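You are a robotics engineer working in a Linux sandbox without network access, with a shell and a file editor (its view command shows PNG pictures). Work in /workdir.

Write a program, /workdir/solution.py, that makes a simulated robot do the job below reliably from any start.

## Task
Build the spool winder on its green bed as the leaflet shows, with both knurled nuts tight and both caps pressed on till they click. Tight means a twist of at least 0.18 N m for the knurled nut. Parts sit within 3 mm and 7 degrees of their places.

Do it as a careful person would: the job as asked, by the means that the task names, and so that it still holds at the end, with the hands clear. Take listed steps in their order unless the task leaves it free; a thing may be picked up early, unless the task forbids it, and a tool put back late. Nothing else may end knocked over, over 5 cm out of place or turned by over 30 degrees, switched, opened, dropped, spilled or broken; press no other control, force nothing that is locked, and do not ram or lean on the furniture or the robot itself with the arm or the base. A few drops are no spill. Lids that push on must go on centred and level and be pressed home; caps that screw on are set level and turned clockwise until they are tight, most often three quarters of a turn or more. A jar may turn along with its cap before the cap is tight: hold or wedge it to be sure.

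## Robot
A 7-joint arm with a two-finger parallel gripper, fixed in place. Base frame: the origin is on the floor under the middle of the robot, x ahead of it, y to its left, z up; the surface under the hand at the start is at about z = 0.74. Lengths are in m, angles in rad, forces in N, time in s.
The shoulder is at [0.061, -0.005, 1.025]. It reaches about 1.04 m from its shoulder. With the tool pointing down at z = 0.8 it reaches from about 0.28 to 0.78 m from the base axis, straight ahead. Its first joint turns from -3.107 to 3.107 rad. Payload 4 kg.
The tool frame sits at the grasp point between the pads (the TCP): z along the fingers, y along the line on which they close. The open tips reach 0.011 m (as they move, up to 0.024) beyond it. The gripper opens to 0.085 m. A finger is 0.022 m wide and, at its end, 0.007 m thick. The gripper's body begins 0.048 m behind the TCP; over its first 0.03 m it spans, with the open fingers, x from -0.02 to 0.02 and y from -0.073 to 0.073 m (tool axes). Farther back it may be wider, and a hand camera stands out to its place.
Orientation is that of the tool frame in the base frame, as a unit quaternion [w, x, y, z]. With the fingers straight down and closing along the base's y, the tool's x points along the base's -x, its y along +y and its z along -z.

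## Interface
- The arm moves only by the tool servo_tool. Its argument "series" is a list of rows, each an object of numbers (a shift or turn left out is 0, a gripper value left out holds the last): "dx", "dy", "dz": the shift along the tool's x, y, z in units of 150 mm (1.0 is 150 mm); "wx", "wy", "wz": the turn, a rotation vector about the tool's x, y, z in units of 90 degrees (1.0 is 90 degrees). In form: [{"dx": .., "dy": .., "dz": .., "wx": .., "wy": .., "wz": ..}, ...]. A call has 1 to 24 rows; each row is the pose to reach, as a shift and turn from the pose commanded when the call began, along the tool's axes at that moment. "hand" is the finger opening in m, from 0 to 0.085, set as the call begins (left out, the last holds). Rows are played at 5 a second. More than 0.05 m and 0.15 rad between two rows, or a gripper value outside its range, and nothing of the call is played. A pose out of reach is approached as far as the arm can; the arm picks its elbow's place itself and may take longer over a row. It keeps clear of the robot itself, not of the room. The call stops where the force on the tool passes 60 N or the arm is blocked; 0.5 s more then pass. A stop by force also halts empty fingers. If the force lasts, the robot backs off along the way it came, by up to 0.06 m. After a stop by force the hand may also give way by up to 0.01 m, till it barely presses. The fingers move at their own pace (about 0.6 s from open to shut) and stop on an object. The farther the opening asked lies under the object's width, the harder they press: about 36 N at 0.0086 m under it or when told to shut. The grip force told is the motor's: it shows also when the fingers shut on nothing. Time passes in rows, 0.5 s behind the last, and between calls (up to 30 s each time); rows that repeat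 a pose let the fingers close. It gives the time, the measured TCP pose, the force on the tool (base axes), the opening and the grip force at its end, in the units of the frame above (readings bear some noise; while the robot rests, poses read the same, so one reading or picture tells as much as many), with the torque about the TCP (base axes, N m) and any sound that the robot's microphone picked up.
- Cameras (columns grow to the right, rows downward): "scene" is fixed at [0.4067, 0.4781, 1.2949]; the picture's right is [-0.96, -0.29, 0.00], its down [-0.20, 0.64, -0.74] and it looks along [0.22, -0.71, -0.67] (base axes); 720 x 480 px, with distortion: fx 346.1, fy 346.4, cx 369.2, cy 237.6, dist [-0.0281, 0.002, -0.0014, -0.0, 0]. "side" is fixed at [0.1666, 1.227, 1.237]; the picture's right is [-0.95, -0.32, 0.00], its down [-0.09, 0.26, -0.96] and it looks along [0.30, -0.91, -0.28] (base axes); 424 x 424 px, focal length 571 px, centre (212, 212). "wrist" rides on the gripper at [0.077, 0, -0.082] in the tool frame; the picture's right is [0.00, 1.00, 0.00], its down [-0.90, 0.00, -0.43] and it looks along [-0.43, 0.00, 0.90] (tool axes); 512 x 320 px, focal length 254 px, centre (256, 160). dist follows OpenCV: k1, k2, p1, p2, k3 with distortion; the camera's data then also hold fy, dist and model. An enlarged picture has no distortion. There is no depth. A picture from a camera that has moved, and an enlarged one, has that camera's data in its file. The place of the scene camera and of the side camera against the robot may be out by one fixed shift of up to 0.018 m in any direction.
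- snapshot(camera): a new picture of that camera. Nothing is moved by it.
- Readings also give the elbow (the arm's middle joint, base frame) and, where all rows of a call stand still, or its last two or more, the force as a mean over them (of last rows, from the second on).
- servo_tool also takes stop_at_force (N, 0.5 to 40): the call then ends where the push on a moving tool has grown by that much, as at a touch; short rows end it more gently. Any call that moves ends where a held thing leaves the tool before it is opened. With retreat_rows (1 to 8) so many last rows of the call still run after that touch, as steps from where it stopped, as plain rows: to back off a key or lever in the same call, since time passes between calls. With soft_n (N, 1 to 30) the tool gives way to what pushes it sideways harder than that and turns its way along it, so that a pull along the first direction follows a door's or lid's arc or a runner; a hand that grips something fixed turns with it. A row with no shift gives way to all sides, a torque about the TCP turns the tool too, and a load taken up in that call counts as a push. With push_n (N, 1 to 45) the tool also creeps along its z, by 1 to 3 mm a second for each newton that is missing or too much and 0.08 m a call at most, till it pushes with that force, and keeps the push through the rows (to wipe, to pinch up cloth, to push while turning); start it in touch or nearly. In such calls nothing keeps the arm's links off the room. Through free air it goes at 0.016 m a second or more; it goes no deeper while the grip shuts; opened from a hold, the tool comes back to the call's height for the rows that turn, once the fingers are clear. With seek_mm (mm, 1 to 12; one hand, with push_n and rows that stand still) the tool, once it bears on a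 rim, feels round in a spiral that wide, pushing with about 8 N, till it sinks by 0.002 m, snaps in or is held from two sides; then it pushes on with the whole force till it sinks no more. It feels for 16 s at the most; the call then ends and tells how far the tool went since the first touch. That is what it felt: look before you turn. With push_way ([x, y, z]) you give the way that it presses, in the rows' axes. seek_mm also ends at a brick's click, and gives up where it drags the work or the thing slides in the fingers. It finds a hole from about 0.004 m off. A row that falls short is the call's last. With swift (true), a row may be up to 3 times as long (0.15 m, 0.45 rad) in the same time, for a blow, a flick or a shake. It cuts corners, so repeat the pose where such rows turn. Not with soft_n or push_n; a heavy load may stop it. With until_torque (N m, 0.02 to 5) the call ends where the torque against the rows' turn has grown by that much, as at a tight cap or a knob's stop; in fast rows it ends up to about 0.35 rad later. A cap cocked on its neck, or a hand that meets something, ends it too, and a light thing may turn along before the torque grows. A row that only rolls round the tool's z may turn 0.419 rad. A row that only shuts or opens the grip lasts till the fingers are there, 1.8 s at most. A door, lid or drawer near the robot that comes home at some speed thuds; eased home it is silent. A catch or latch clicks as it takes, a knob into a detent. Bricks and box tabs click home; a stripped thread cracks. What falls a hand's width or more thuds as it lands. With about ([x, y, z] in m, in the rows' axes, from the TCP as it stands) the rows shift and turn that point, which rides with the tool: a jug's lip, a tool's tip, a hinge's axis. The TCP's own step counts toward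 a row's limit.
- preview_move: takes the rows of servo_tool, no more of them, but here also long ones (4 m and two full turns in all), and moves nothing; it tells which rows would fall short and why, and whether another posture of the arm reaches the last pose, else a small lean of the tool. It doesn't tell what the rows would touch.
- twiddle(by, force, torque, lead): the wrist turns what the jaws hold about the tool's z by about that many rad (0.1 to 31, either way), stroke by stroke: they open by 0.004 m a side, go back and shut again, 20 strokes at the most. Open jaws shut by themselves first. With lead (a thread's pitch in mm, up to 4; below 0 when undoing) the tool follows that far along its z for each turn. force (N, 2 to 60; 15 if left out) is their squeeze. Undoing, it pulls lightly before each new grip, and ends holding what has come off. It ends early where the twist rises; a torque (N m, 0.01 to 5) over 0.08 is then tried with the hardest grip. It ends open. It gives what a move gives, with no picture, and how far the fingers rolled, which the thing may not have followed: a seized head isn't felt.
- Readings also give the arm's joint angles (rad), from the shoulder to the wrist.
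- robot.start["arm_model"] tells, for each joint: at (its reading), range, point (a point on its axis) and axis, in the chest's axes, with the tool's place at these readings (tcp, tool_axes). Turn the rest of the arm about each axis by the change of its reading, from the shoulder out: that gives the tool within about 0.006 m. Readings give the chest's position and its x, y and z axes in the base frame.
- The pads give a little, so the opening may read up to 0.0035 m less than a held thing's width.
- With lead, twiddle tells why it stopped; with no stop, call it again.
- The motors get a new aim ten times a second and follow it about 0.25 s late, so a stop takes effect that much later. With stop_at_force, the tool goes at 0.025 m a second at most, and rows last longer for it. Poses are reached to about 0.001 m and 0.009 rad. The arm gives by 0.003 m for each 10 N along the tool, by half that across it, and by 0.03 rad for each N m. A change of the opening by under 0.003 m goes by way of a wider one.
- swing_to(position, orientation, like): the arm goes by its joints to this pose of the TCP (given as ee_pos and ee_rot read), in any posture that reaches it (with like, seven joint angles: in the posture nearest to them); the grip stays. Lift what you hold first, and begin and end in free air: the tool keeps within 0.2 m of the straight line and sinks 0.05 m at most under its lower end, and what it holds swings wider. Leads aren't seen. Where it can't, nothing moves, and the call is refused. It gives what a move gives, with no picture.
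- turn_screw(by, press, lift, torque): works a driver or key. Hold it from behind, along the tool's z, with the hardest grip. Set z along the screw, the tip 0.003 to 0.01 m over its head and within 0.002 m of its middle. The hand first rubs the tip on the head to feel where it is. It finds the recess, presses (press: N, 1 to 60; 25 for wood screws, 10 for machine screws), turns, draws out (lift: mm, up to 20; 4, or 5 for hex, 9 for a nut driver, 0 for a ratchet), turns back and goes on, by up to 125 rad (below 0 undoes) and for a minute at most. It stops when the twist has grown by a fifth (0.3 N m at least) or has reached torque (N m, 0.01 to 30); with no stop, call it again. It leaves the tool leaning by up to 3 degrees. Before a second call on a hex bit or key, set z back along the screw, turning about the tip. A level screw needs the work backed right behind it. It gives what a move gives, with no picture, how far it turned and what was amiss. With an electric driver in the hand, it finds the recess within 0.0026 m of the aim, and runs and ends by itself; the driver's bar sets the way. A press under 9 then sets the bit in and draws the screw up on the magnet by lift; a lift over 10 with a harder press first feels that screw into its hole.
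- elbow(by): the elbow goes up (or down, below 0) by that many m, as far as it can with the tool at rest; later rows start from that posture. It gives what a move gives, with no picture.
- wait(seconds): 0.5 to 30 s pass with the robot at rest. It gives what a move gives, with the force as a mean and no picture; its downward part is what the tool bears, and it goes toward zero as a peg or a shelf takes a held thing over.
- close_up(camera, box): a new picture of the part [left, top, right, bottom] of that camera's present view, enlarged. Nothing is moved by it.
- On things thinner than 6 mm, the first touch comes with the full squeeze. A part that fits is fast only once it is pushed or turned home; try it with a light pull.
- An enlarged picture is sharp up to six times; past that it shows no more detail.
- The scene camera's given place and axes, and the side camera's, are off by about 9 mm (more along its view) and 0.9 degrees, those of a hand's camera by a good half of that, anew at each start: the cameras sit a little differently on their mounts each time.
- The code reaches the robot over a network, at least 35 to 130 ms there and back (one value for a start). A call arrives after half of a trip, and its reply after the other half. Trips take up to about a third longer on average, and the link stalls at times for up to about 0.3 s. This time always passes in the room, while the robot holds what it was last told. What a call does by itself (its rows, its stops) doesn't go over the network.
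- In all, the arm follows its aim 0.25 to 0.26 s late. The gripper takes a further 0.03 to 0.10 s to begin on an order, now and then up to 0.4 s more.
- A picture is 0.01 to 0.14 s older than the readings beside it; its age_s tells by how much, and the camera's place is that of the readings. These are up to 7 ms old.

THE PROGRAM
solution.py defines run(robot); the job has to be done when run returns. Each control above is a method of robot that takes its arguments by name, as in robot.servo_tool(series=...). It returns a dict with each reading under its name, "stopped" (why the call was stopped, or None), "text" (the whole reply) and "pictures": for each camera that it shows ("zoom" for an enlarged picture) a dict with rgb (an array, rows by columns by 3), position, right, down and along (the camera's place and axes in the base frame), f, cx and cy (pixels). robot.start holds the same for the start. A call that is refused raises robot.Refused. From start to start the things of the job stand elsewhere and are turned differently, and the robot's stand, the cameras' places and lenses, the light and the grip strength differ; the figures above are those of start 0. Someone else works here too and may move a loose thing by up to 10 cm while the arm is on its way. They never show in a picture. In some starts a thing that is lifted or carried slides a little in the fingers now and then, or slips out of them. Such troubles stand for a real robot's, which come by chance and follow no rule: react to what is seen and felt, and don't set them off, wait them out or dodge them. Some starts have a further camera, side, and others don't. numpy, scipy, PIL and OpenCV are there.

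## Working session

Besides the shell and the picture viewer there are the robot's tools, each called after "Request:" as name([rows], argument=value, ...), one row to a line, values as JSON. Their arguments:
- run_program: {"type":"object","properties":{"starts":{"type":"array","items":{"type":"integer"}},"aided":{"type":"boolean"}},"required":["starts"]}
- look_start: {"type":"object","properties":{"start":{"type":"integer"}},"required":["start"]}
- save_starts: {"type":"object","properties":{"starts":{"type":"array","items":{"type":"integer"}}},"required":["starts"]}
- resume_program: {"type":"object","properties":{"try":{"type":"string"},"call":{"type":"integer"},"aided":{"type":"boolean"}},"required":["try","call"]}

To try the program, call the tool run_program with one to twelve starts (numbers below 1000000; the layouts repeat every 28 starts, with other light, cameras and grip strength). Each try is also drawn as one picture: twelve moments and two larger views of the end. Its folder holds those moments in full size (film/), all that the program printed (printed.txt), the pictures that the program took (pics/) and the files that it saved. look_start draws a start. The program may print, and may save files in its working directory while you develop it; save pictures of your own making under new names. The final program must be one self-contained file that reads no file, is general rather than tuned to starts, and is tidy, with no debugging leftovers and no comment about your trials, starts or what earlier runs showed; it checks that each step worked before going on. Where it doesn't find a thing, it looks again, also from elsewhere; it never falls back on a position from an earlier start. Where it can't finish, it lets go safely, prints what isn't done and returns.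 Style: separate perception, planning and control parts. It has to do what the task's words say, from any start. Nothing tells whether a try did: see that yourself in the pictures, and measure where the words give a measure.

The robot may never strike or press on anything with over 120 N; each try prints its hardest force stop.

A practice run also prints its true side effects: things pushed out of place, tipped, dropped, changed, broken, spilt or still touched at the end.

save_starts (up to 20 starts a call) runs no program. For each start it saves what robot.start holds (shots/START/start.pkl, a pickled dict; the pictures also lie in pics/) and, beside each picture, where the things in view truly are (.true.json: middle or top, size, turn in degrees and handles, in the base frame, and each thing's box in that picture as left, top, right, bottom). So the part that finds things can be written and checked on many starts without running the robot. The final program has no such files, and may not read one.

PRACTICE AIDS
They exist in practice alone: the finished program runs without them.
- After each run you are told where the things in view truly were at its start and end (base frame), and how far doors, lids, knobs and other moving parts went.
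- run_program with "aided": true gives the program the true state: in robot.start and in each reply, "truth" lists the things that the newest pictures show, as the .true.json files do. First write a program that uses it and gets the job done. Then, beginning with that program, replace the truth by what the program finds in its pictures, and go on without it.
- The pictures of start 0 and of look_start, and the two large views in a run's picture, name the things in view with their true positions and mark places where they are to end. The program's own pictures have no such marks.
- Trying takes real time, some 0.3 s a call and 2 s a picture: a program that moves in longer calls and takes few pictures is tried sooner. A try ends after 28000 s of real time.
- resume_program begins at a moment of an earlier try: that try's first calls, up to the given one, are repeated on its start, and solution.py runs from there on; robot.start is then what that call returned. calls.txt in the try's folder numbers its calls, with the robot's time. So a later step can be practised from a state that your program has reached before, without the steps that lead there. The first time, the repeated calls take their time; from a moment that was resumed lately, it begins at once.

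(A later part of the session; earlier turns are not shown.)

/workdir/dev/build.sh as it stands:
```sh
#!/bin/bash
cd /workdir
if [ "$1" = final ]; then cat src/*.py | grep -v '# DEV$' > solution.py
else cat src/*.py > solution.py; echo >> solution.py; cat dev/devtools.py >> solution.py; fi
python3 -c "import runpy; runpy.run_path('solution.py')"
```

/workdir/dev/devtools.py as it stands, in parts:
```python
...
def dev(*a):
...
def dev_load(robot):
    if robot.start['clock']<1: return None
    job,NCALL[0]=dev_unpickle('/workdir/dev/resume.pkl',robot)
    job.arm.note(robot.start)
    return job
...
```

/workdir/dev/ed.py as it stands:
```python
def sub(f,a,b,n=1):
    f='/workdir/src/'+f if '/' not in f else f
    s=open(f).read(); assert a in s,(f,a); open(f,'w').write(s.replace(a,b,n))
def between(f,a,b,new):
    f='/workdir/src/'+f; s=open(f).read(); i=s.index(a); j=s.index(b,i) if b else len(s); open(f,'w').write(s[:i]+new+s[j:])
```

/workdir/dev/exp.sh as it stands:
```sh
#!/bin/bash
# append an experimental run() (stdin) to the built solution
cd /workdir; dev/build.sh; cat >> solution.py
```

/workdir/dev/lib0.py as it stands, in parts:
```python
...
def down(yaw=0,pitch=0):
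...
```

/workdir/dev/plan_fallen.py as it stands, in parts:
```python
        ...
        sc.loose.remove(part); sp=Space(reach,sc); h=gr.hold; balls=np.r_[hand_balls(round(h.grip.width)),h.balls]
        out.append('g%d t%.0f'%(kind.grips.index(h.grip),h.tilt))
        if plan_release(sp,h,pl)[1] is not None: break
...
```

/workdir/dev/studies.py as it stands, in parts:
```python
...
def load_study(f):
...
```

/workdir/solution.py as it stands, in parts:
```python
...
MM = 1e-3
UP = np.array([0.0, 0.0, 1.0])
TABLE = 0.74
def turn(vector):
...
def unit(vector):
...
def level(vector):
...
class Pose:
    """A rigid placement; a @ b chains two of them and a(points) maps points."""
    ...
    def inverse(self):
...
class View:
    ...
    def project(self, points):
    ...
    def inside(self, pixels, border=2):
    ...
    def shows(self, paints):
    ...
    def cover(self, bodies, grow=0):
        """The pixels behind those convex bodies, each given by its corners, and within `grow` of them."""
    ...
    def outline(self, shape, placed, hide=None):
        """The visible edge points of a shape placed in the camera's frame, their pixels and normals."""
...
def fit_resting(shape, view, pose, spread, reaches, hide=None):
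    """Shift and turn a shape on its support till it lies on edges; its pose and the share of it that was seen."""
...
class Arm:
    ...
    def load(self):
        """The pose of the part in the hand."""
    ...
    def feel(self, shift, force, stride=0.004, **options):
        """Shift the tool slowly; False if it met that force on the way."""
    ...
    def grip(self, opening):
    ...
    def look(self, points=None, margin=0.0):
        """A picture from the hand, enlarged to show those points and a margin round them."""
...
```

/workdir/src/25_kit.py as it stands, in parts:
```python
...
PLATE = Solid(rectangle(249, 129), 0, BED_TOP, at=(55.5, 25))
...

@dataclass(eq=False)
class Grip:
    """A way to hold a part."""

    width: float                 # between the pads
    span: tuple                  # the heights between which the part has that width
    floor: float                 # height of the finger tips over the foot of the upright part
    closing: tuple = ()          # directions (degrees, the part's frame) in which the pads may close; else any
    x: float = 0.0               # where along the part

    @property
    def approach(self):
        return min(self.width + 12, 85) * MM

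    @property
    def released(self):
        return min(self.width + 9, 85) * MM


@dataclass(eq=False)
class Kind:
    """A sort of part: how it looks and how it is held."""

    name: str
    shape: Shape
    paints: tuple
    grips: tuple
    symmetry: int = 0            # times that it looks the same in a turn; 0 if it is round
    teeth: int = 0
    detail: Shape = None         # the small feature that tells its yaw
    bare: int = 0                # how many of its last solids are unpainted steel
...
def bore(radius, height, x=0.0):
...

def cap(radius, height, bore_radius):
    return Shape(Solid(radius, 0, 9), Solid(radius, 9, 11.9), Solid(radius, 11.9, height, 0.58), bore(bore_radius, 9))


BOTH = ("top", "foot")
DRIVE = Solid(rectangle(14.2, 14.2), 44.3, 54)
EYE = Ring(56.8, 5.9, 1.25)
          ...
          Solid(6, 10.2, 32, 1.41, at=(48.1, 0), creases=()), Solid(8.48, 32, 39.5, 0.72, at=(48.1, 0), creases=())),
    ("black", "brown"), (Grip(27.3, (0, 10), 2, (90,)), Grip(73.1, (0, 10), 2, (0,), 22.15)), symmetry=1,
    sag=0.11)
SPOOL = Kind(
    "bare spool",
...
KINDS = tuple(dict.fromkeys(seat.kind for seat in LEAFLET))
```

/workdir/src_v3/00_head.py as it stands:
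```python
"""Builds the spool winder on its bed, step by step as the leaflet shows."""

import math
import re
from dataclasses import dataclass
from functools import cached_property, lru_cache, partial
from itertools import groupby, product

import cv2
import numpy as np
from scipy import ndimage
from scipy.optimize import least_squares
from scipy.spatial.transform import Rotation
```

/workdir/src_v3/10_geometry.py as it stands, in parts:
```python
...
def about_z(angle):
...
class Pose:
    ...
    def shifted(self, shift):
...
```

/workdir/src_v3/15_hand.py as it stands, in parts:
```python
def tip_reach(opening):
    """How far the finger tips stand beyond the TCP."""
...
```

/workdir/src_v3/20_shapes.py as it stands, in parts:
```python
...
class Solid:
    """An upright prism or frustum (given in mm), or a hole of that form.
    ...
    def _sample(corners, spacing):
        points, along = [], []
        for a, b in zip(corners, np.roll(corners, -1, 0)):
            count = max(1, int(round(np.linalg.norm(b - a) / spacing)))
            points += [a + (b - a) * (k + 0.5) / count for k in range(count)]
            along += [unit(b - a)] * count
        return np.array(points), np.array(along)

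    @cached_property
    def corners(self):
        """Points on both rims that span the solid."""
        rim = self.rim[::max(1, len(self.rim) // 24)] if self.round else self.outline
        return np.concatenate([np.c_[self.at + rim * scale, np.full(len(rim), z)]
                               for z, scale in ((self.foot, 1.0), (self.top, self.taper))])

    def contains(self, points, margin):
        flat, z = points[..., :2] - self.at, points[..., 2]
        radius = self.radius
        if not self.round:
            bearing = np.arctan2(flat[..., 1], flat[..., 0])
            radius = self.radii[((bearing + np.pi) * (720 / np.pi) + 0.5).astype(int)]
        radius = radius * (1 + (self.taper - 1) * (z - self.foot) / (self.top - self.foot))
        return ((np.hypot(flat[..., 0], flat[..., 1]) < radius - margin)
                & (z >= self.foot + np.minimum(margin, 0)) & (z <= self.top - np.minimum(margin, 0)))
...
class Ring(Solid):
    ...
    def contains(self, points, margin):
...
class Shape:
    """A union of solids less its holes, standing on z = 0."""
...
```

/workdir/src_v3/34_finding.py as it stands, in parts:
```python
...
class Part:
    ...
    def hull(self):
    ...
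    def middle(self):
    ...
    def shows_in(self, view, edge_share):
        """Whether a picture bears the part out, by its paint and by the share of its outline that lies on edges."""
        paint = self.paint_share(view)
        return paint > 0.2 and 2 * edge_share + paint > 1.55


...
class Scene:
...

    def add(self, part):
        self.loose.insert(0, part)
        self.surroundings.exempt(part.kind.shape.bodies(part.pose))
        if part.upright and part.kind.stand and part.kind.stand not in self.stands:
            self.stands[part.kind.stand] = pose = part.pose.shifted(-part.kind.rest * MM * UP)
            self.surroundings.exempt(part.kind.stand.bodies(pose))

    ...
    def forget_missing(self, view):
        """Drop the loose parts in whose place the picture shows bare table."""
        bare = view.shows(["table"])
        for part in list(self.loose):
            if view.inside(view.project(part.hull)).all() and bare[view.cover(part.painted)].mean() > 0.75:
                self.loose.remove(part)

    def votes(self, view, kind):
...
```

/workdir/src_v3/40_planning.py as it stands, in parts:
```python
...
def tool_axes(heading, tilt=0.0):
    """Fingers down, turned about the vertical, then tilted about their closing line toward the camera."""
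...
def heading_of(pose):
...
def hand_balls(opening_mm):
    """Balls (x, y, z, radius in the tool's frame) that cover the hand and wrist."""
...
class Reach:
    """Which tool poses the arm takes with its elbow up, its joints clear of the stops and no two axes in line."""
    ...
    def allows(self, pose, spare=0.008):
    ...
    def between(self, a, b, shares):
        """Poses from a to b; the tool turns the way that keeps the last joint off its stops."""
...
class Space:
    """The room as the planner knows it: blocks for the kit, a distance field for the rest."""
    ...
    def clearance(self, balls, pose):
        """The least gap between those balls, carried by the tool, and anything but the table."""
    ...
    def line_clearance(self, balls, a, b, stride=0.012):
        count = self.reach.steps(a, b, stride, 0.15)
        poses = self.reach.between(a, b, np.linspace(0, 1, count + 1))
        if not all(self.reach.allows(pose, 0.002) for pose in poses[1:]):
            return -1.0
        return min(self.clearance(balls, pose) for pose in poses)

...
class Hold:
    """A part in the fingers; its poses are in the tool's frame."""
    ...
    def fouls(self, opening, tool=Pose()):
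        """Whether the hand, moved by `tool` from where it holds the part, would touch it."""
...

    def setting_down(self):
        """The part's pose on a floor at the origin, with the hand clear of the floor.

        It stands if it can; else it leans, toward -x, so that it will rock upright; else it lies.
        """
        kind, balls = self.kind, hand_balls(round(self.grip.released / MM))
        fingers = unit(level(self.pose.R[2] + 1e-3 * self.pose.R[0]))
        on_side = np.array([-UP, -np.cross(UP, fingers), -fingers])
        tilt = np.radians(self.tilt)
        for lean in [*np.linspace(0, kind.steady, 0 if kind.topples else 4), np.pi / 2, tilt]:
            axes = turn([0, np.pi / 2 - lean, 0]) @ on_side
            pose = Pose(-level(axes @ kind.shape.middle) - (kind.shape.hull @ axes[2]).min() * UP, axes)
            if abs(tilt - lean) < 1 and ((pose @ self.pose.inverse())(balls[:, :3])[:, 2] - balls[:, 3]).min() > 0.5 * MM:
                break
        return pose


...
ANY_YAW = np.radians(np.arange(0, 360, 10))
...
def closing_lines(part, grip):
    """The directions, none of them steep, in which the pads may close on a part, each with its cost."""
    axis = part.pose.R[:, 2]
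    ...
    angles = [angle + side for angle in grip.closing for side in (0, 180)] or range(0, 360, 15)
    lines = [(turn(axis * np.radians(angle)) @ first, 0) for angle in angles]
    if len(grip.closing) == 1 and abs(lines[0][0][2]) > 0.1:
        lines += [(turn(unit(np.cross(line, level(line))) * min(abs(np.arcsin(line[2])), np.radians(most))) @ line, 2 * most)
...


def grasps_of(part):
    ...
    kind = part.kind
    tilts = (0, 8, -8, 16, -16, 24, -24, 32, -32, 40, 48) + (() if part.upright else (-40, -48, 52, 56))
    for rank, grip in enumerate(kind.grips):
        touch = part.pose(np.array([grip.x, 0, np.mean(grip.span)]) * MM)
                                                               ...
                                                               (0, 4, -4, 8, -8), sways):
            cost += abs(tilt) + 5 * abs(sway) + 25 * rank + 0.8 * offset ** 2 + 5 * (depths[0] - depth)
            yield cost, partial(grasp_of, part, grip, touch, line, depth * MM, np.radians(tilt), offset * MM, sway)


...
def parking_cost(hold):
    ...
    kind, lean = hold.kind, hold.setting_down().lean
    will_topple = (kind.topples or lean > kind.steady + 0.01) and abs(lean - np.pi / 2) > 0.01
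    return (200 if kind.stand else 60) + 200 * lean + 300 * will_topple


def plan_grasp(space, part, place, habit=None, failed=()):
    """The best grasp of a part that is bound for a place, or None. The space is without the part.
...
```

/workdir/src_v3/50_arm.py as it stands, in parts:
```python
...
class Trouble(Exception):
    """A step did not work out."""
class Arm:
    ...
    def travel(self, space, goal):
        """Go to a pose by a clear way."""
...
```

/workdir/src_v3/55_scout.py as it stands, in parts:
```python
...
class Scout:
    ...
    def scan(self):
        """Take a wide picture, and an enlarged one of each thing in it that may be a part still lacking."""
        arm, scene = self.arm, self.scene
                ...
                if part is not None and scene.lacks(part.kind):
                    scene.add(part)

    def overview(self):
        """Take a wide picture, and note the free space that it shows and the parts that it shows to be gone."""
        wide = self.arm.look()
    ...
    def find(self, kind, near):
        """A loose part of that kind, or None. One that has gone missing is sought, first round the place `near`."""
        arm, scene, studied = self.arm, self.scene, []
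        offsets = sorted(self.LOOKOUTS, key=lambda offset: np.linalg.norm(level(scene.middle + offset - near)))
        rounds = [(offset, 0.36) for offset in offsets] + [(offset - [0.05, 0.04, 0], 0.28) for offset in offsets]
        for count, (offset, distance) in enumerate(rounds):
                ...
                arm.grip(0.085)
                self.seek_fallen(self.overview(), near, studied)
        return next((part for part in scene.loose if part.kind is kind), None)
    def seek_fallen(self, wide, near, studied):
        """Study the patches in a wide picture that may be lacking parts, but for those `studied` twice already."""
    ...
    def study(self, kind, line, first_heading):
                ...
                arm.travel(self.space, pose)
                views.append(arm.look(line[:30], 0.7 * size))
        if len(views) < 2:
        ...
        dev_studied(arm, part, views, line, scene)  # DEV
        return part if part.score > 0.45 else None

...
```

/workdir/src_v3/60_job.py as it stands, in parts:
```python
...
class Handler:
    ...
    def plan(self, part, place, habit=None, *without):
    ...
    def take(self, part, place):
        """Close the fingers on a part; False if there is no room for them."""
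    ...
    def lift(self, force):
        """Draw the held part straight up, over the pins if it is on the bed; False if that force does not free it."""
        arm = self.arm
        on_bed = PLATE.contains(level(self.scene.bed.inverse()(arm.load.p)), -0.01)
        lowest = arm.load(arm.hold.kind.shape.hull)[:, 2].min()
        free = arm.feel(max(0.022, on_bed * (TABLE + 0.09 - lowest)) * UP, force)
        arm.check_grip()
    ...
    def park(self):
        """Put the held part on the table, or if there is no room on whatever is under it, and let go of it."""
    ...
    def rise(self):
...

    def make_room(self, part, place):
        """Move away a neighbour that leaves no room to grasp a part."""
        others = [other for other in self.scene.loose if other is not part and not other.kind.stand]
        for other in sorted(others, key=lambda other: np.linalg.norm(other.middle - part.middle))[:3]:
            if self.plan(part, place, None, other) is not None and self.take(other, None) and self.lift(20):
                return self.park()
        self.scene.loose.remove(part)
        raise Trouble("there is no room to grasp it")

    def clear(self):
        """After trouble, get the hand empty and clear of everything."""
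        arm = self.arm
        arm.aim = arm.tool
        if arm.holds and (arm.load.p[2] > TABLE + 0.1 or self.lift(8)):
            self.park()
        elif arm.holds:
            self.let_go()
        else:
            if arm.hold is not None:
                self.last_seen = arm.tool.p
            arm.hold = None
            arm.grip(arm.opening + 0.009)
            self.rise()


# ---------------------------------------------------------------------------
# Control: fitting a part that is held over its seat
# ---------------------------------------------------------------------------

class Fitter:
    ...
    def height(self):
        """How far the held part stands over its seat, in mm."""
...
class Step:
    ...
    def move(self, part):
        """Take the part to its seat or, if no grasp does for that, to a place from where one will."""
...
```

```bash
cd /workdir; rm dev/cap_test.py; python3 - <<'E'
exec(open('dev/ed.py').read())
between('25_kit.py','def cap(','BOTH = (','''def cap(radius, height, bore_radius):
    return Shape(Solid(radius, 0, 9), Solid(radius, 9, 11.9, creases=()), Solid(radius, 11.9, height, 0.58, creases=()),
                 bore(bore_radius, 9))


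''')
# perception fixes
sub('34_finding.py','''        return paint > 0.2 and 2 * edge_share + paint > 1.55''','''        return edge_share > 0.7 or paint > 0.2 and 2 * edge_share + paint > 1.55''')
sub('34_finding.py','''        """Drop the loose parts in whose place the picture shows bare table."""
        bare = view.shows(["table"])
        for part in list(self.loose):
            if view.inside(view.project(part.hull)).all() and bare[view.cover(part.painted)].mean() > 0.75:
                self.loose.remove(part)
''','''        """Drop the loose parts in whose place the picture shows the table's colour and no outline."""
        bare = view.shows(["table"])
        for part in list(self.loose):
            if (view.inside(view.project(part.hull)).all() and bare[view.cover(part.painted)].mean() > 0.75
                    and fit_resting(part.kind.shape, view, part.pose, 0.002, (3, 2))[1] < 0.5):
                self.loose.remove(part)
''')
sub('34_finding.py','''    def add(self, part):''','''    def is_over_bed(self, point):
        return PLATE.contains(level(self.bed.inverse()(point)), -0.01)

    def could_bear(self, part):
        """Whether there is anything as high as the part's lowest point for it to rest on."""
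        return part.hull[:, 2].min() - TABLE < (0.08 if self.is_over_bed(part.middle) else 0.02)

    def add(self, part):''')
sub('60_job.py','''        on_bed = PLATE.contains(level(self.scene.bed.inverse()(arm.load.p)), -0.01)
        lowest = arm.load(arm.hold.kind.shape.hull)[:, 2].min()
        free = arm.feel(max(0.022, on_bed * (TABLE + 0.09 - lowest)) * UP, force)''','''        lowest = arm.load(arm.hold.kind.shape.hull)[:, 2].min()
        free = arm.feel(max(0.022, self.scene.is_over_bed(arm.load.p) * (TABLE + 0.09 - lowest)) * UP, force)''')
sub('55_scout.py','arm.look(line[:30], 0.7 * size)','arm.look(line[:40 if scene.is_over_bed(line[8]) else 24], 0.7 * size)')
sub('55_scout.py','''        return part if part.score > 0.45 else None''','''        return part if part.score > (0.33 if part.upright else 0.45) and scene.could_bear(part) else None''')
sub('55_scout.py','''        """A loose part of that kind, or None. One that has gone missing is sought, first round the place `near`."""''','''        """A loose part of that kind, or None.

        One that has gone missing is sought, first round the place `near`, and in a second round from lower down.
        """''')
sub('55_scout.py','''                self.seek_fallen(self.overview(), near, studied)''','''                self.seek_fallen(self.overview() if count < len(offsets) else self.scan(), near, studied)''')
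sub('55_scout.py','''        """Take a wide picture, and an enlarged one of each thing in it that may be a part still lacking."""''','''        """Take a wide picture, which is returned, and an enlarged one of each upright thing that may be a lacking part."""''')
sub('55_scout.py','''                    scene.add(part)

    def overview''','''                    scene.add(part)
        return wide

    def overview''')

# steady lean by direction
between('25_kit.py','''    @property
    def steady(self):''','''    @property
    def painted''','''    def steady(self, way):
        """The lean in that direction from which it safely rocks back onto its foot."""
        tipping = np.arctan2((self.shape.solids[0].corners - self.shape.centre) @ way, self.shape.centre[2]).max()
        return max(0.55 * tipping, tipping - 0.35)

''')
sub('20_shapes.py','''    @cached_property
    def skin(self):''','''    @cached_property
    def centre(self):
        """The centre of its bulk."""
        grid = np.stack(np.meshgrid(*np.linspace(self.hull.min(0), self.hull.max(0), 40).T), -1).reshape(-1, 3)
        return grid[self.contains(grid)].mean(0)

    @cached_property
    def skin(self):''')
between('40_planning.py','''    def setting_down(self):''','''

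@dataclass(eq=False)
class Grasp''','''    @property
    def way(self):
        """The direction, square to the part's axis and in its frame, in which the fingers point."""
        return unit(level(self.pose.R[2] + 1e-3 * self.pose.R[0]))

    def setting_down(self):
        """The part's pose on a floor at the origin, with the hand clear of the floor.

        It stands if it can; else it leans, toward -x, so that it will rock upright; else it lies.
        """
        kind, balls = self.kind, hand_balls(round(self.grip.released / MM))
        on_side = np.array([-UP, -np.cross(UP, self.way), -self.way])
        tilt = np.radians(self.tilt)
        for lean in [*np.linspace(0, kind.steady(self.way), 0 if kind.topples else 5), np.pi / 2, tilt]:
            axes = turn([0, np.pi / 2 - lean, 0]) @ on_side
            pose = Pose(-level(axes @ kind.shape.middle) - (kind.shape.hull @ axes[2]).min() * UP, axes)
            if abs(tilt - lean) < 1 and ((pose @ self.pose.inverse())(balls[:, :3])[:, 2] - balls[:, 3]).min() > 0.5 * MM:
                break
        return pose
''')
sub('40_planning.py','lean > kind.steady + 0.01','lean > kind.steady(hold.way) + 0.01')
sub('25_kit.py','''    ("black", "brown"), (Grip(27.3, (0, 10), 2, (90,)), Grip(73.1, (0, 10), 2, (0,), 22.15)), symmetry=1,
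    sag=0.11)''','''    ("black", "brown"),
    (Grip(27.3, (0, 10), 2, (90,)), Grip(73.1, (0, 10), 2, (0,), 22.15), Grip(25, (0, 10), 2, (90,), 33)),
    symmetry=1, sag=0.11)''')
E
dev/build.sh; python3 - <<'E'
exec(open('/workdir/solution.py').read())
for k in KINDS: print(k.name,np.round(k.shape.centre*1e3,1),[round(np.degrees(k.steady(np.array(w,float)))) for w in ([1,0,0],[-1,0,0],[0,1,0])])
E
```

```text
large gear [ 0.   0.  10.3] [55, 55, 55]
medium gear [ 0.  -0.   5.1] [58, 58, 58]
spindle gear [ 0.   0.  15.7] [26, 26, 26]
spacer [ 0. -0.  8.] [26, 26, 26]
cone disc [0.  0.  4.9] [58, 58, 58]
gear bridge [1.3 0.  4.1] [68, 68, 56]
knurled nut [ 0.  -0.   8.2] [26, 26, 26]
thread guide [ 0.   0.  28.7] [4, 4, 4]
crank handle [28.6 -0.   9.8] [52, 57, 34]
bare spool [ 0.   0.  20.9] [20, 20, 20]
silk cone [-0.  -0.  29.2] [19, 19, 19]
crank cap [-0.  -0.   7.4] [35, 35, 34]
spool cap [-0.  -0.   7.4] [28, 28, 28]
```

```bash
cd /workdir; python3 - <<'E'
exec(open('dev/ed.py').read())
sub('25_kit.py','''        tipping = np.arctan2((self.shape.solids[0].corners - self.shape.centre) @ way, self.shape.centre[2]).max()
''','''        centre = self.shape.middle if self.bare else self.shape.centre
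        tipping = np.arctan2((self.shape.solids[0].corners - centre) @ way, centre[2]).max()
''')
open('src/40_planning.py','a').write('''
def crown_of(part):
    """The point at which shut finger tips, lowered over a part's middle, come to bear on it."""
    column = part.middle + np.array(list(product((-6, 0, 6), (-6, 0, 6), range(-40, 60)))) * MM
    inside = part.kind.shape.contains(part.pose.inverse()(column))
    return np.r_[part.middle[:2], column[inside, 2].max(initial=part.middle[2])]


def plan_drag(space, part):
    """How to draw a hemmed-in part into the open under the shut finger tips. The space is without the part.

    Returns the tool's pose on the part and its shift, or None if no shift gains room.
    """
    crown, grip, shut = crown_of(part), part.kind.grips[0], hand_balls(0)
    body = np.c_[part.pose(part.kind.shape.skin) - crown + 2 * MM * UP, np.zeros(len(part.kind.shape.skin))]
    axes = [tool_axes(heading) for heading in ANY_YAW[::2]]
    least_gap = min(space.clearance(body, Pose(crown)), 0.0) - 0.5 * MM

    def room(shift):
        tcp = part.middle + shift + (tip_reach(grip.approach) + 0.002) * UP
        gaps = [space.clearance(hand_balls(round(grip.approach / MM)), Pose(tcp, R)) for R in axes[::2]]
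        return np.clip(gaps, -0.01, 0.006).mean() - 0.03 * np.linalg.norm(shift)

    shifts = []
    for bearing in ANY_YAW[::2]:
        way = (distance * about_z(bearing)[:, 0] for distance in np.arange(0.005, 0.081, 0.005))
        shifts += list(takewhile(lambda shift: space.clearance(body, Pose(crown + shift)) > least_gap, way))[2::3]
    tools = [Pose(crown + tip_reach(0) * UP, R) for R in axes]
    tools = [tool for tool in tools if not Hold(part.kind, grip, tool.inverse() @ part.pose).fouls(0, Pose(-0.004 * UP))]
    for gain, shift in sorted(((room(shift) - room(0 * UP), shift) for shift in shifts), key=lambda pair: -pair[0]):
        gaps = [min(space.line_clearance(shut, tool.shifted(0.06 * UP), tool.shifted(0.002 * UP)),
                    space.line_clearance(shut, tool, tool.shifted(shift))) for tool in tools if gain > 0]
        if max(gaps, default=0) > 0.002:
            return tools[np.argmax(gaps)], shift
    return None

''')
sub('00_head.py','groupby, product','groupby, product, takewhile')
between('60_job.py','    def make_room(','    def clear(self)','''    def make_room(self, part, place):
        """Move away a neighbour that leaves no room to grasp a part, or else draw the part into the open."""
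        others = [other for other in self.scene.loose if other is not part and not other.kind.stand]
        for other in sorted(others, key=lambda other: np.linalg.norm(other.middle - part.middle))[:3]:
            if (np.linalg.norm(other.middle - part.middle) < 0.1 and self.plan(part, place, None, other) is not None
                    and self.take(other, None) and self.lift(20)):
                return self.park()
        self.drag(part)

    def drag(self, part):
        """Press the shut finger tips lightly on a part and draw it away; it has to be looked for afterwards."""
        arm, space = self.arm, self.scout.space
        self.scene.loose.remove(part)
        self.last_seen, plan = part.middle, plan_drag(self.scout.space, part)
        if plan is None:
            raise Trouble("there is no room to grasp it")
        tool, shift = plan
        dev(' drag ', part.middle * 1e3, shift * 1e3, 'heading %.0f' % np.degrees(heading_of(tool)))  # DEV
        arm.grip(0)
        arm.travel(space, tool.shifted(0.06 * UP))
        if not arm.feel(-0.066 * UP, 4, 0.003):
            dev('  pressed', (arm.tool.p - tool.p) * 1e3, arm.force)  # DEV
            arm.feel(shift, 15, 0.003)
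            dev('  dragged', (arm.tool.p - tool.p) * 1e3, arm.force)  # DEV
        self.last_seen = arm.tool.p
        self.rise()

''')
E
tail -c 2200 src/40_planning.py | head -12; dev/build.sh; cat > dev/drag_test.py <<'E'
exec(open('/workdir/dev/studies.py').read())
for f in sys.argv[1:]:
    d,sc,views=load_study(f); sc.surroundings.height[:]=0; sc.surroundings.height[-1,-1]=5; sc.surroundings.relief=lambda: sc.surroundings.height
    n=f.split('start')[1].split('/')[0]; reach=Reach(pickle.load(open(f'/workdir/shots/{n}/start.pkl','rb')))
    part=Part(d['kind'],d['pose']); sp=Space(reach,sc); t0=time.time()
    g=plan_grasp(sp,part,None); t1=time.time()
    r=plan_drag(sp,part); t2=time.time()
    print(f,part.kind.name,'bed frame',sc.bed.inverse()(part.middle)*1e3,g is not None,'%.0fs %.0fs'%(t1-t0,t2-t1),r and (sc.bed.R.T@r[1]*1e3,np.degrees(heading_of(r[0]))), r and plan_grasp(sp,Part(part.kind,part.pose.shifted(r[1])),None) is not None)
E
python3 dev/drag_test.py runs/025_start4/study{0355,1620}.pkl runs/025_start6/study0818.pkl runs/025_start11/study0878.pkl
```

```text
, plan_release(space, hold, place)[0])
            if cost < best[0]:
                best = (cost, grasp)
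    return best[1]



def crown_of(part):
    """The point at which shut finger tips, lowered over a part's middle, come to bear on it."""
    column = part.middle + np.array(list(product((-6, 0, 6), (-6, 0, 6), range(-40, 60)))) * MM
    inside = part.kind.shape.contains(part.pose.inverse()(column))
    return np.r_[part.middle[:2], column[inside, 2].max(initial=part.middle[2])]
runs/025_start4/study0355.pkl spacer bed frame [ 34.85 106.06   8.28] False 3s 1s (array([ 9.65, 11.48,  0.  ]), np.float64(100.0)) True
runs/025_start4/study1620.pkl spool cap bed frame [88.08 46.38 19.79] False 2s 4s None None
runs/025_start6/study0818.pkl thread guide bed frame [28.34 37.29 18.05] False 3s 1s (array([-0.01, 30.  ,  0.  ]), np.float64(59.99999999999999)) True
runs/025_start11/study0878.pkl thread guide bed frame [87.33 38.84 17.9 ] False 5s 1s (array([-44.32,   7.8 ,   0.  ]), np.float64(160.0)) True
```

```bash
cd /workdir; python3 - <<'E'
exec(open('dev/ed.py').read())
s=open('src/40_planning.py').read()
s=s.replace('''    return best[1]



def crown_of''','''    return best[1]


def crown_of''')
s=s[:s.index('def plan_drag(')]+'''def plan_drag(space, part):
    """How to draw a hemmed-in part into the open under the shut finger tips. The space is without the part.

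    Returns the tool's pose on the part and its shift, or None if no shift gains room.
    """
    crown, grip, skin = crown_of(part), part.kind.grips[0], part.pose(part.kind.shape.skin)
    body = np.c_[skin - crown + 2 * MM * UP, np.zeros(len(skin))]
    least_gap = min(space.clearance(body, Pose(crown)), 0.0) - 0.5 * MM

    def room(shift):
        tcp, hand = part.middle + shift + (tip_reach(grip.approach) + 0.002) * UP, hand_balls(round(grip.approach / MM))
        gaps = [space.clearance(hand, Pose(tcp, tool_axes(heading))) for heading in ANY_YAW[::4]]
        return np.clip(gaps, -0.015, 0.006).mean() - 0.03 * np.linalg.norm(shift)

    shifts = []
    for bearing in ANY_YAW[::2]:
        way = (distance * about_z(bearing)[:, 0] for distance in np.arange(0.005, 0.081, 0.005))
        shifts += list(takewhile(lambda shift: space.clearance(body, Pose(crown + shift)) > least_gap, way))[2::3]
    shifts = sorted((shift for shift in shifts if room(shift) > room(0 * UP)), key=room, reverse=True)
    gap = partial(space.line_clearance, hand_balls(0))
    for tilt in np.radians([0, 20, -20, 35, -35]):
        edge = Pose([0.009 * np.sign(tilt), 0, -tip_reach(0)])
        tools = [Pose(crown, tool_axes(heading, tilt)) @ edge for heading in ANY_YAW[::2]]
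        tools = [tool for tool in tools if gap(tool.shifted(0.06 * UP), tool) > MM
                 and not Hold(part.kind, grip, tool.shifted(0.004 * UP).inverse() @ part.pose).fouls(0)]
        for shift in shifts if tools else ():
            tool = max(tools, key=lambda tool: gap(tool, tool.shifted(shift)))
            if gap(tool, tool.shifted(shift)) > MM:
                return tool, shift
    return None


'''
open('src/40_planning.py','w').write(s)
E
dev/build.sh; sed -i 's/np.degrees(heading_of(r\[0\])))/np.degrees(heading_of(r[0])),180-np.degrees(r[0].lean))/' dev/drag_test.py; python3 dev/drag_test.py runs/025_start4/study{0355,1620}.pkl runs/025_start6/study0818.pkl runs/025_start11/study0878.pkl
```

```text
runs/025_start4/study0355.pkl spacer bed frame [ 34.85 106.06   8.28] False 4s 1s (array([ 9.65, 11.48,  0.  ]), np.float64(100.0), np.float64(0.0)) True
runs/025_start4/study1620.pkl spool cap bed frame [88.08 46.38 19.79] False 2s 2s None None
runs/025_start6/study0818.pkl thread guide bed frame [28.34 37.29 18.05] False 4s 1s (array([-0.01, 30.  ,  0.  ]), np.float64(59.99999999999999), np.float64(0.0)) True
runs/025_start11/study0878.pkl thread guide bed frame [87.33 38.84 17.9 ] False 4s 1s (array([-44.32,   7.8 ,   0.  ]), np.float64(160.0), np.float64(0.0)) True
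```

```bash
cd /workdir; python3 - <<'E'
exec(open('/workdir/dev/studies.py').read())
f='runs/025_start4/study1620.pkl'
d,sc,views=load_study(f); sc.surroundings.height[:]=0; sc.surroundings.height[-1,-1]=5; sc.surroundings.relief=lambda: sc.surroundings.height
reach=Reach(pickle.load(open(f'/workdir/shots/4/start.pkl','rb')))
part=Part(d['kind'],d['pose']); sp=Space(reach,sc); crown=crown_of(part)
print([(p.kind.name,np.round(sc.bed.inverse()(p.pose.p)*1e3)) for p in sc.built[-6:]+sc.loose])
for tilt in np.radians([0,20,-20,35,-35,50]):
    edge = Pose([0.009 * np.sign(tilt), 0, -tip_reach(0)])
    tools = [Pose(crown, tool_axes(heading, tilt)) @ edge for heading in ANY_YAW[::2]]
    print(round(np.degrees(tilt)),[round(sp.clearance(hand_balls(0),t)*1e3) for t in tools])
    print('   ',[round(sp.line_clearance(hand_balls(0),t.shifted(0.06*UP),t)*1e3) for t in tools])
E
```

```text
[('knurled nut', array([143.,   0.,  34.])), ('thread guide', array([67., 67., 13.])), ('crank handle', array([ 1., -1., 58.])), ('bare spool', array([95., -1., 38.])), ('silk cone', array([137.,  60.,  22.])), ('crank cap', array([ 0.,  0., 67.])), ('spacer', array([ 43., 107.,   8.])), ('spacer', array([ 383., -111.,    0.]))]
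0 [-3, -1, -5, -6, -3, -2, -4, -5, -6, -3, -1, -5, -6, -3, -2, -4, -5, -6]
    [-1000, -1000, -5, -6, -3, -2, -4, -5, -6, -3, -1, -5, -6, -3, -2, -4, -5, -6]
20 [-6, -5, -4, -2, -6, -2, -4, -10, -4, -3, -6, -5, -12, -6, -1, -4, -8, -11]
    [-1000, -1000, -1000, -2, -6, -2, -4, -10, -4, -3, -6, -5, -12, -6, -1, -4, -8, -11]
-20 [-3, -6, -5, -12, -6, -1, -4, -8, -11, -6, -5, -4, -2, -6, -2, -4, -10, -4]
    [-3, -1000, -5, -12, -6, -1, -4, -8, -11, -6, -5, -4, -2, -6, -2, -4, -10, -4]
35 [-6, -4, -5, -4, -5, -7, -8, -13, -15, -9, -10, -14, -15, -18, -14, -15, -15, -11]
    [-1000, -1000, -1000, -4, -5, -7, -8, -13, -15, -1000, -1000, -1000, -15, -18, -14, -15, -15, -1000]
-35 [-9, -10, -14, -15, -18, -14, -15, -15, -11, -6, -4, -5, -4, -5, -7, -8, -13, -15]
    [-1000, -1000, -1000, -15, -18, -14, -15, -15, -11, -6, -4, -5, -4, -5, -7, -8, -13, -15]
50 [-6, -6, -5, -5, -8, -9, -13, -13, -15, -13, -15, -13, -16, -17, -14, -18, -16, -12]
    [-1000, -1000, -1000, -1000, -8, -9, -13, -1000, -1000, -1000, -1000, -1000, -1000, -17, -14, -18, -16, -1000]
```

```bash
cd /workdir; python3 - <<'E'
exec(open('dev/ed.py').read())
sub('40_planning.py','''    for tilt in np.radians([0, 20, -20, 35, -35]):
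        edge''','''    for wanted, tilt in product((MM, -3 * MM), np.radians([0, 20, -20])):
        edge''')
sub('40_planning.py','tool.shifted(0.06 * UP), tool) > MM','tool.shifted(0.06 * UP), tool) > wanted')
sub('40_planning.py','tool.shifted(shift)) > MM:','tool.shifted(shift)) > wanted:')
sub('40_planning.py','''        if not all(self.reach.allows(pose, 0.002) for pose in poses[1:]):
            return -1.0''','''        if not all(self.reach.allows(pose, 0.002) for pose in poses[1:]):
            return -1.0''')
sub('60_job.py','''        arm.travel(space, tool.shifted(0.06 * UP))
        if not arm.feel(-0.066 * UP, 4, 0.003):''','''        arm.travel(space, tool.shifted(0.08 * UP))
        if not arm.feel(-0.086 * UP, 4, 0.003):''')
sub('40_planning.py','gap(tool.shifted(0.06 * UP), tool) > wanted','gap(tool.shifted(0.08 * UP), tool) > wanted')
E
dev/build.sh;  python3 dev/drag_test.py runs/025_start4/study{0355,1620}.pkl runs/025_start6/study0818.pkl runs/025_start11/study0878.pkl; (python3 dev/plan_fallen.py 0 | grep -E 'crank h|large|medium|bridge|spindle|disc' & python3 dev/plan_fallen.py 1 | grep -E 'crank h|large|medium|bridge|spindle|disc'; wait); for s in 4 6 11; do grep -n 'no room' runs/025_start$s/log.txt | awk 'NR==1||$0~/#162/' | head -3; ls runs/025_start$s/ck* | tr '\n' ' '; done
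```

```text
runs/025_start4/study0355.pkl spacer bed frame [ 34.85 106.06   8.28] False 4s 1s (array([ 9.65, 11.48,  0.  ]), np.float64(100.0), np.float64(0.0)) True
runs/025_start4/study1620.pkl spool cap bed frame [88.08 46.38 19.79] False 3s 3s (array([-14.77,   2.61,   0.  ]), np.float64(-80.00000000000003), np.float64(0.0)) True
runs/025_start6/study0818.pkl thread guide bed frame [28.34 37.29 18.05] False 4s 2s (array([-0.01, 30.  ,  0.  ]), np.float64(59.99999999999999), np.float64(0.0)) True
runs/025_start11/study0878.pkl thread guide bed frame [87.33 38.84 17.9 ] False 5s 1s (array([-44.32,   7.8 ,   0.  ]), np.float64(160.0), np.float64(0.0)) True
large gear 125 23 5s g1 t77 park27 g0 t0
large gear 125 17 4s g0 t77 park27 g0 t0
spindle gear 101 15 4s g1 t53 park0 g0 t0
spindle gear 101 0 5s g1 t69 park13 g0 t0
cone disc 25 0 6s g0 t1 park0 g0 t0
cone disc 25 18 6s g0 t1 park0 g0 t0
cone disc 90 16 4s g0 t58 park15 g0 t0
cone disc 90 20 6s g0 t66 park15 g0 t0
crank handle 150 15 2s g2 t102 park52 g0 t0
crank handle 150 11 2s g0 t94 park39 g0 t8
crank handle -105 21 2s g1 t105 park90 g1 t74 park17 g0 t0
crank handle -105 26 1s g1 t89 park34 g0 t0
medium gear 90 13 4s g0 t66 park14 g0 t0
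medium gear 90 14 4s g0 t66 park14 g0 t0
medium gear 160 7 8s g0 t145 park90 g0 t66 park14 g0 t0
medium gear 160 11 7s g0 t145 park90 g0 t66 park14 g0 t0
medium gear 180 0 7s g0 t140 park90 g0 t66 park14 g0 t0
medium gear 180 21 5s g0 t140 park90 g0 t66 park14 g0 t0
gear bridge 0.1 11 0s g0 t0
gear bridge 0.1 1 0s g0 t0
gear bridge -20 24 4s g0 t12 park14 g0 t0
gear bridge -20 21 5s g0 t12 park14 g0 t0
gear bridge -41 0 4s g0 t39 park17 g0 t0
gear bridge -41 17 4s g0 t39 park17 g0 t0
118:[645 #355] TROUBLE there is no room to grasp it
528:[3785 #1620] TROUBLE there is no room to grasp it
runs/025_start4/ck_0079.pkl runs/025_start4/ck_0138.pkl runs/025_start4/ck_0195.pkl runs/025_start4/ck_0315.pkl runs/025_start4/ck_0531.pkl runs/025_start4/ck_0749.pkl runs/025_start4/ck_0835.pkl runs/025_start4/ck_0910.pkl runs/025_start4/ck_1065.pkl runs/025_start4/ck_1110.pkl runs/025_start4/ck_1192.pkl runs/025_start4/ck_1255.pkl runs/025_start4/ck_1327.pkl runs/025_start4/ck_1361.pkl runs/025_start4/ck_1585.pkl 305:[1890 #818] TROUBLE there is no room to grasp it
runs/025_start6/ck_0075.pkl runs/025_start6/ck_0133.pkl runs/025_start6/ck_0197.pkl runs/025_start6/ck_0328.pkl runs/025_start6/ck_0386.pkl runs/025_start6/ck_0409.pkl runs/025_start6/ck_0473.pkl runs/025_start6/ck_0527.pkl runs/025_start6/ck_0608.pkl runs/025_start6/ck_0786.pkl runs/025_start6/ck_0984.pkl runs/025_start6/ck_1049.pkl runs/025_start6/ck_1166.pkl runs/025_start6/ck_1226.pkl runs/025_start6/ck_1381.pkl 315:[2049 #878] TROUBLE there is no room to grasp it
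runs/025_start11/ck_0073.pkl runs/025_start11/ck_0150.pkl runs/025_start11/ck_0204.pkl runs/025_start11/ck_0313.pkl runs/025_start11/ck_0380.pkl runs/025_start11/ck_0405.pkl runs/025_start11/ck_0494.pkl runs/025_start11/ck_0573.pkl runs/025_start11/ck_0803.pkl runs/025_start11/ck_0844.pkl runs/025_start11/ck_1028.pkl runs/025_start11/ck_1425.pkl runs/025_start11/ck_1583.pkl runs/025_start11/ck_1674.pkl runs/025_start11/ck_1779.pkl 
```

```bash
cd /workdir; sed -i 's/    job.arm.note(robot.start)/    job.arm.note(robot.start); job.arm.aim=job.arm.tool/' dev/devtools.py; cat > dev/res.sh <<'E'
#!/bin/bash
# res.sh run ck first last [hookextra]
cd /workdir; cp runs/$1/ck_$2.pkl dev/resume.pkl; echo "{\"moves\":12,\"first\":$3,\"last\":$4$5}" > dev/hook.json; dev/exp.sh < dev/drop_run.py
E
chmod +x dev/res.sh; dev/res.sh 025_start4 0315 3 4; sed -n 353,358p runs/025_start4/calls.txt | cut -c1-100
```

```text
353 644.1 s servo_tool
354 645.2 s elbow
355 645.3 s close_up
356 662.3 s snapshot
357 663.7 s servo_tool
358 665.5 s servo_tool
```

Request:
resume_program(try="025_start4", call=356, aided=true)

```text
start 4: the program ran to its end; ended at 1697 s after 397 calls; force stops 0; side effects: none; picture: runs/026_start4/film.png
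truly, at the start (base frame, m): large gear middle [0.524, 0.429, 0.767], turned 112.0 degrees; medium gear middle [0.656, 0.322, 0.748], turned -103.0 degrees; spindle gear middle [0.302, 0.241, 0.777], turned -94.0 degrees; gear bridge middle [0.69, 0.13, 0.756], turned -90.0 degrees; spacer middle [0.419, -0.198, 0.748], turned 43.0 degrees; spacer middle [0.735, 0.004, 0.748], turned 92.0 degrees; crank handle middle [0.645, 0.45, 0.76], turned 46.0 degrees; bare spool middle [0.386, -0.114, 0.76], turned 17.0 degrees; thread guide middle [0.69, -0.155, 0.774], turned -90.0 degrees; cone disc middle [0.662, -0.232, 0.745], turned -162.0 degrees; silk cone middle [0.674, -0.062, 0.777], turned -62.0 degrees; knurled nut middle [0.594, -0.13, 0.747], turned 129.0 degrees; knurled nut middle [0.52, -0.086, 0.747], turned -18.0 degrees; crank cap middle [0.388, 0.111, 0.747], turned 43.0 degrees; spool cap middle [0.741, 0.127, 0.747], turned -137.0 degrees
truly, at the end (base frame, m): large gear middle [0.53, 0.186, 0.779], turned 90.0 degrees; medium gear middle [0.53, 0.128, 0.76], turned 81.0 degrees; spindle gear middle [0.53, 0.091, 0.789], turned -28.0 degrees; gear bridge middle [0.69, 0.13, 0.756], turned -90.0 degrees; spacer middle [0.419, -0.198, 0.748], turned 43.0 degrees; spacer middle [0.64, 0.156, 0.748], turned -173.0 degrees; crank handle middle [0.645, 0.45, 0.76], turned 46.0 degrees; bare spool middle [0.386, -0.114, 0.76], turned 17.0 degrees; thread guide middle [0.69, -0.155, 0.774], turned -90.0 degrees; cone disc middle [0.662, -0.232, 0.745], turned -162.0 degrees; silk cone middle [0.674, -0.062, 0.777], turned -62.0 degrees; knurled nut middle [0.594, -0.13, 0.747], turned 129.0 degrees; knurled nut middle [0.52, -0.086, 0.747], turned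 -18.0 degrees; crank cap middle [0.366, 0.133, 0.747], turned 29.0 degrees; spool cap middle [0.741, 0.127, 0.747], turned -137.0 degrees; spool winder leaflet middle [0.879, 0.13, 0.873], turned -90.0 degrees
spacer: it is no longer where it was
```

```bash
cd /workdir; cut -c1-190 runs/026_start4/log.txt | tail -40; tail -12 runs/026_start4/calls.txt
```

```text
[1444 #615]  drag  [636.97 151.21 748.18] [ 7.5  12.99  0.  ] heading 100
[1477 #622]    >> stopped in row 5: touch [0.1, -0.5, 0.8] 0.0001
[1477 #622]   pressed [-0.67  0.19  0.08] [ 0.1 -0.5  0.8]
[1479 #623]   dragged [ 6.93 12.19 -0.42] [ 0.1 -0.6  2.3]
[1494 #631]   elbow 0.07506547098287891 [ 0.53  0.7   0.53  1.31 -0.36  1.22 -1.34]
[1495 #632]    >> out of reach, approached as far as the arm can: row 1 [0.2, -0.9, 0.4] 0.0849
[1512 #641] STUDY spacer score 0.71 [638. 156. 748.] lean 90 err[0 1 0] y0 t90
[1512 #641]  drag  [637.53 155.84 748.19] [ 7.5  12.99  0.  ] heading 100
[1546 #649]    >> stopped in row 5: touch [-0.9, -0.2, 1.0] 0.0
[1546 #649]   pressed [ 0.57 -0.74 -0.02] [-0.9 -0.2  1. ]
[1548 #650]   dragged [ 7.57 12.16  0.38] [-1.   0.   0.4]
[1566 #659]   elbow 0.08109102669525735 [ 0.47  0.75  0.55  1.4  -0.63  1.04 -1.84]
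[1567 #660]    >> out of reach, approached as far as the arm can: row 1 [0.4, 0.4, -0.1] 0.0847
[1581 #668] STUDY spacer score 0.74 [638. 156. 748.] lean 90 err[0 0 0] y0 t90
[1581 #668]  drag  [637.75 156.04 748.19] [ 7.5  12.99  0.  ] heading 100
[1611 #675]    >> stopped in row 5: touch [0.2, 0.5, 1.1] 0.0
[1611 #675]   pressed [-0.35 -0.74 -0.13] [0.2 0.5 1.1]
[1613 #676]   dragged [ 7.05 12.66 -0.13] [-0.7  0.7 -0.8]
[1645 #693] STUDY spacer score 0.67 [638. 159. 748.] lean 91 err[-1  1  0] y0 t90
[1645 #693]  drag  [638.34 158.53 748.3 ] [  7.5  -12.99   0.  ] heading 100
[1678 #700]    >> stopped in row 5: touch [0.1, 0.0, 0.3] 0.0002
[1678 #700]   pressed [-0.04 -0.23 -0.23] [0.1 0.  0.3]
[1679 #701]   dragged [  7.76 -13.13  -0.13] [-0.4  0.8  2.5]
[1682 #703] FAILED spacer the spacer could not be fitted
[1687 #706] cpu 177
[1697 #712] END large gear [ 0.  1. 39.] yaw 180 tilt 0
[1697 #712] END medium gear [58.  1. 20.] yaw 171 tilt 0
[1697 #712] END spindle gear [95.  1. 49.] yaw 62 tilt 0
[1697 #712] END gear bridge [ 56. 161.  16.] yaw -0 tilt 0
[1697 #712] END spacer [ 384. -111.    8.] yaw 133 tilt 0
[1697 #712] END spacer [ 30. 111.   8.] yaw -83 tilt 90
[1697 #712] END crank handle [-264.  116.   20.] yaw 136 tilt 0
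[1697 #712] END bare spool [ 300. -144.   20.] yaw 107 tilt 0
[1697 #712] END thread guide [341. 160.  34.] yaw -0 tilt 0
[1697 #712] END cone disc [418. 132.   5.] yaw -72 tilt 0
[1697 #712] END silk cone [248. 145.  37.] yaw 28 tilt 0
[1697 #712] END knurled nut [316.  64.   7.] yaw -141 tilt 0
[1697 #712] END knurled nut [272. -10.   7.] yaw 72 tilt 0
[1697 #712] END crank cap [  53. -163.    7.] yaw 119 tilt 0
[1697 #712] END spool cap [ 59. 212.   7.] yaw -47 tilt 0
742 1679.6 s servo_tool
743 1681.3 s servo_tool
744 1682.7 s servo_tool
745 1684.2 s servo_tool
746 1686.0 s servo_tool
747 1687.4 s servo_tool
748 1689.0 s servo_tool
749 1690.7 s servo_tool
750 1692.1 s servo_tool
751 1694.7 s servo_tool
752 1697.2 s servo_tool
753 1697.3 s snapshot
```

```bash
cd /workdir; python3 - <<'E'
exec(open('dev/ed.py').read())
sub('00_head.py','import dataclass','import dataclass, replace')
between('25_kit.py','''    x: float = 0.0               # where along the part''','''

@dataclass(eq=False)
class Kind''','''    x: float = 0.0               # where along the part
    margin: float = 12.0         # by how much the open fingers are wider
    endwise: bool = False        # the pads close along the part's axis

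    @property
    def approach(self):
        return min(self.width + self.margin, 85) * MM

    @property
    def released(self):
        return min(self.width + min(self.margin, 9), 85) * MM
''')
sub('25_kit.py','''    @property
    def painted(self):''','''    @cached_property
    def rated_grips(self):
        """Its grips, and for a squat part one on its ends, each also for tight places, with their costs."""
        height = self.shape.height / MM
        grips = self.grips + (Grip(height, (0, height), 0, endwise=True),) * bool(height < 45 and self.symmetry != 1)
        return [(25 * rank + cost, replace(grip, margin=margin))
                for rank, grip in enumerate(grips) for margin, cost in ((12, 0), (6, 60))]

    @property
    def painted(self):''')
sub('40_planning.py','''    lines = [(turn(axis * np.radians(angle)) @ first, 0) for angle in angles]
''','''    lines = [(axis, 0), (-axis, 0)] if grip.endwise else [(turn(axis * np.radians(a)) @ first, 0) for a in angles]
''')
sub('40_planning.py','''    for rank, grip in enumerate(kind.grips):''','''    for grip_cost, grip in kind.rated_grips:''')
sub('40_planning.py','''cost += abs(tilt) + 5 * abs(sway) + 25 * rank +''','''cost += grip_cost + abs(tilt) + 5 * abs(sway) +''')
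sub('40_planning.py','''np.linspace(0, kind.steady(self.way), 0 if kind.topples else 5)''','''np.linspace(0, kind.steady(self.way), 0 if kind.topples or self.grip.endwise else 5)''')
sub('60_job.py','''            arm.feel(shift, 15, 0.003)''','''            arm.move(arm.aim.shifted(-1.6 * MM * UP))
            dev('  pressed', (arm.tool.p - tool.p) * 1e3, arm.force)  # DEV
            arm.feel(shift, 15, 0.003)''')
E
sed -i "s/'g%d t%.0f'%(kind.grips.index(h.grip),h.tilt)/'g%.0f%s m%d t%.0f'%(h.grip.width,'e'*h.grip.endwise,h.grip.margin,h.tilt)/" dev/plan_fallen.py
sed -i "s/g is not None,/g and (g.hold.grip.endwise,g.hold.grip.margin,round(g.hold.tilt)),/" dev/drag_test.py
dev/build.sh;  python3 dev/drag_test.py runs/025_start4/study{0355,1620}.pkl runs/025_start6/study0818.pkl runs/025_start11/study0878.pkl
```

```text
runs/025_start4/study0355.pkl spacer bed frame [ 34.85 106.06   8.28] (True, 12, 90) 5s 1s (array([ 9.65, 11.48,  0.  ]), np.float64(100.0), np.float64(0.0)) True
runs/025_start4/study1620.pkl spool cap bed frame [88.08 46.38 19.79] (False, 6, 32) 3s 2s (array([-14.77,   2.61,   0.  ]), np.float64(-80.00000000000003), np.float64(0.0)) True
runs/025_start6/study0818.pkl thread guide bed frame [28.34 37.29 18.05] None 6s 1s (array([-0.01, 30.  ,  0.  ]), np.float64(59.99999999999999), np.float64(0.0)) True
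runs/025_start11/study0878.pkl thread guide bed frame [87.33 38.84 17.9 ] (False, 6, 113) 8s 1s (array([-44.32,   7.8 ,   0.  ]), np.float64(160.0), np.float64(0.0)) True
```

```bash
cd /workdir; dev/res.sh 025_start6 0786 9 10; sed -n 816,821p runs/025_start6/calls.txt | cut -c1-100
```

```text
816 1889.7 s servo_tool
817 1890.8 s elbow
818 1890.8 s close_up
819 1919.8 s snapshot
820 1921.1 s servo_tool
821 1922.9 s servo_tool
```

Request:
resume_program(try="025_start6", call=819, aided=true)

```text
start 6: the program ran to its end; ended at 1615 s after 58 calls; force stops 0; side effects: none; picture: runs/027_start6/film.png
truly, at the start (base frame, m): large gear middle [0.509, 0.269, 0.767], turned 94.0 degrees; medium gear middle [0.727, 0.357, 0.748], turned 48.0 degrees; spindle gear middle [0.659, 0.277, 0.777], turned -42.0 degrees; gear bridge middle [0.74, 0.08, 0.756], turned -90.0 degrees; spacer middle [0.789, -0.043, 0.748], turned 143.0 degrees; spacer middle [0.677, -0.181, 0.748], turned 125.0 degrees; crank handle middle [0.583, 0.355, 0.76], turned 154.0 degrees; bare spool middle [0.726, -0.103, 0.76], turned -1.0 degrees; thread guide middle [0.74, -0.205, 0.774], turned -90.0 degrees; cone disc middle [0.851, -0.236, 0.745], turned -77.0 degrees; silk cone middle [0.639, -0.262, 0.777], turned 19.0 degrees; knurled nut middle [0.601, -0.195, 0.747], turned -130.0 degrees; knurled nut middle [0.602, -0.127, 0.747], turned 2.0 degrees; crank cap middle [0.484, 0.113, 0.747], turned -36.0 degrees; spool cap middle [0.426, 0.039, 0.747], turned 90.0 degrees; floss card middle [0.559, 0.497, 0.763], turned -90.0 degrees
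truly, at the end (base frame, m): large gear middle [0.58, 0.135, 0.779], turned -90.0 degrees; medium gear middle [0.58, 0.077, 0.76], turned 101.0 degrees; spindle gear middle [0.58, 0.041, 0.789], turned 57.0 degrees; gear bridge middle [0.74, 0.08, 0.756], turned -90.0 degrees; spacer middle [0.58, 0.187, 0.76], turned -1.0 degrees; spacer middle [0.58, -0.008, 0.76], turned 176.0 degrees; crank handle middle [0.581, 0.338, 0.752], turned 176.0 degrees; bare spool middle [0.726, -0.103, 0.76], turned -1.0 degrees; thread guide middle [0.74, -0.205, 0.774], turned -90.0 degrees; cone disc middle [0.607, 0.01, 0.757], turned -137.0 degrees; silk cone middle [0.639, -0.262, 0.777], turned 19.0 degrees; knurled nut middle [0.601, -0.195, 0.747], turned -130.0 degrees; knurled nut middle [0.602, -0.127, 0.747], turned 2.0 degrees; crank cap middle [0.474, 0.137, 0.747], turned -5.0 degrees; spool cap middle [0.426, 0.039, 0.747], turned 90.0 degrees
thread guide: there is no clear way
thread guide: there is no clear way
thread guide: there is no clear way
thread guide: there is no clear way
thread guide: there is no clear way
thread guide: there is no clear way
thread guide: there is no clear way
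thread guide: there is no clear way
thread guide: there is no clear way
thread guide: there is no clear way
thread guide: there is no clear way
thread guide: there is no clear way
withdrawing: there is no clear way
withdrawing: there is no clear way
withdrawing: there is no clear way
```

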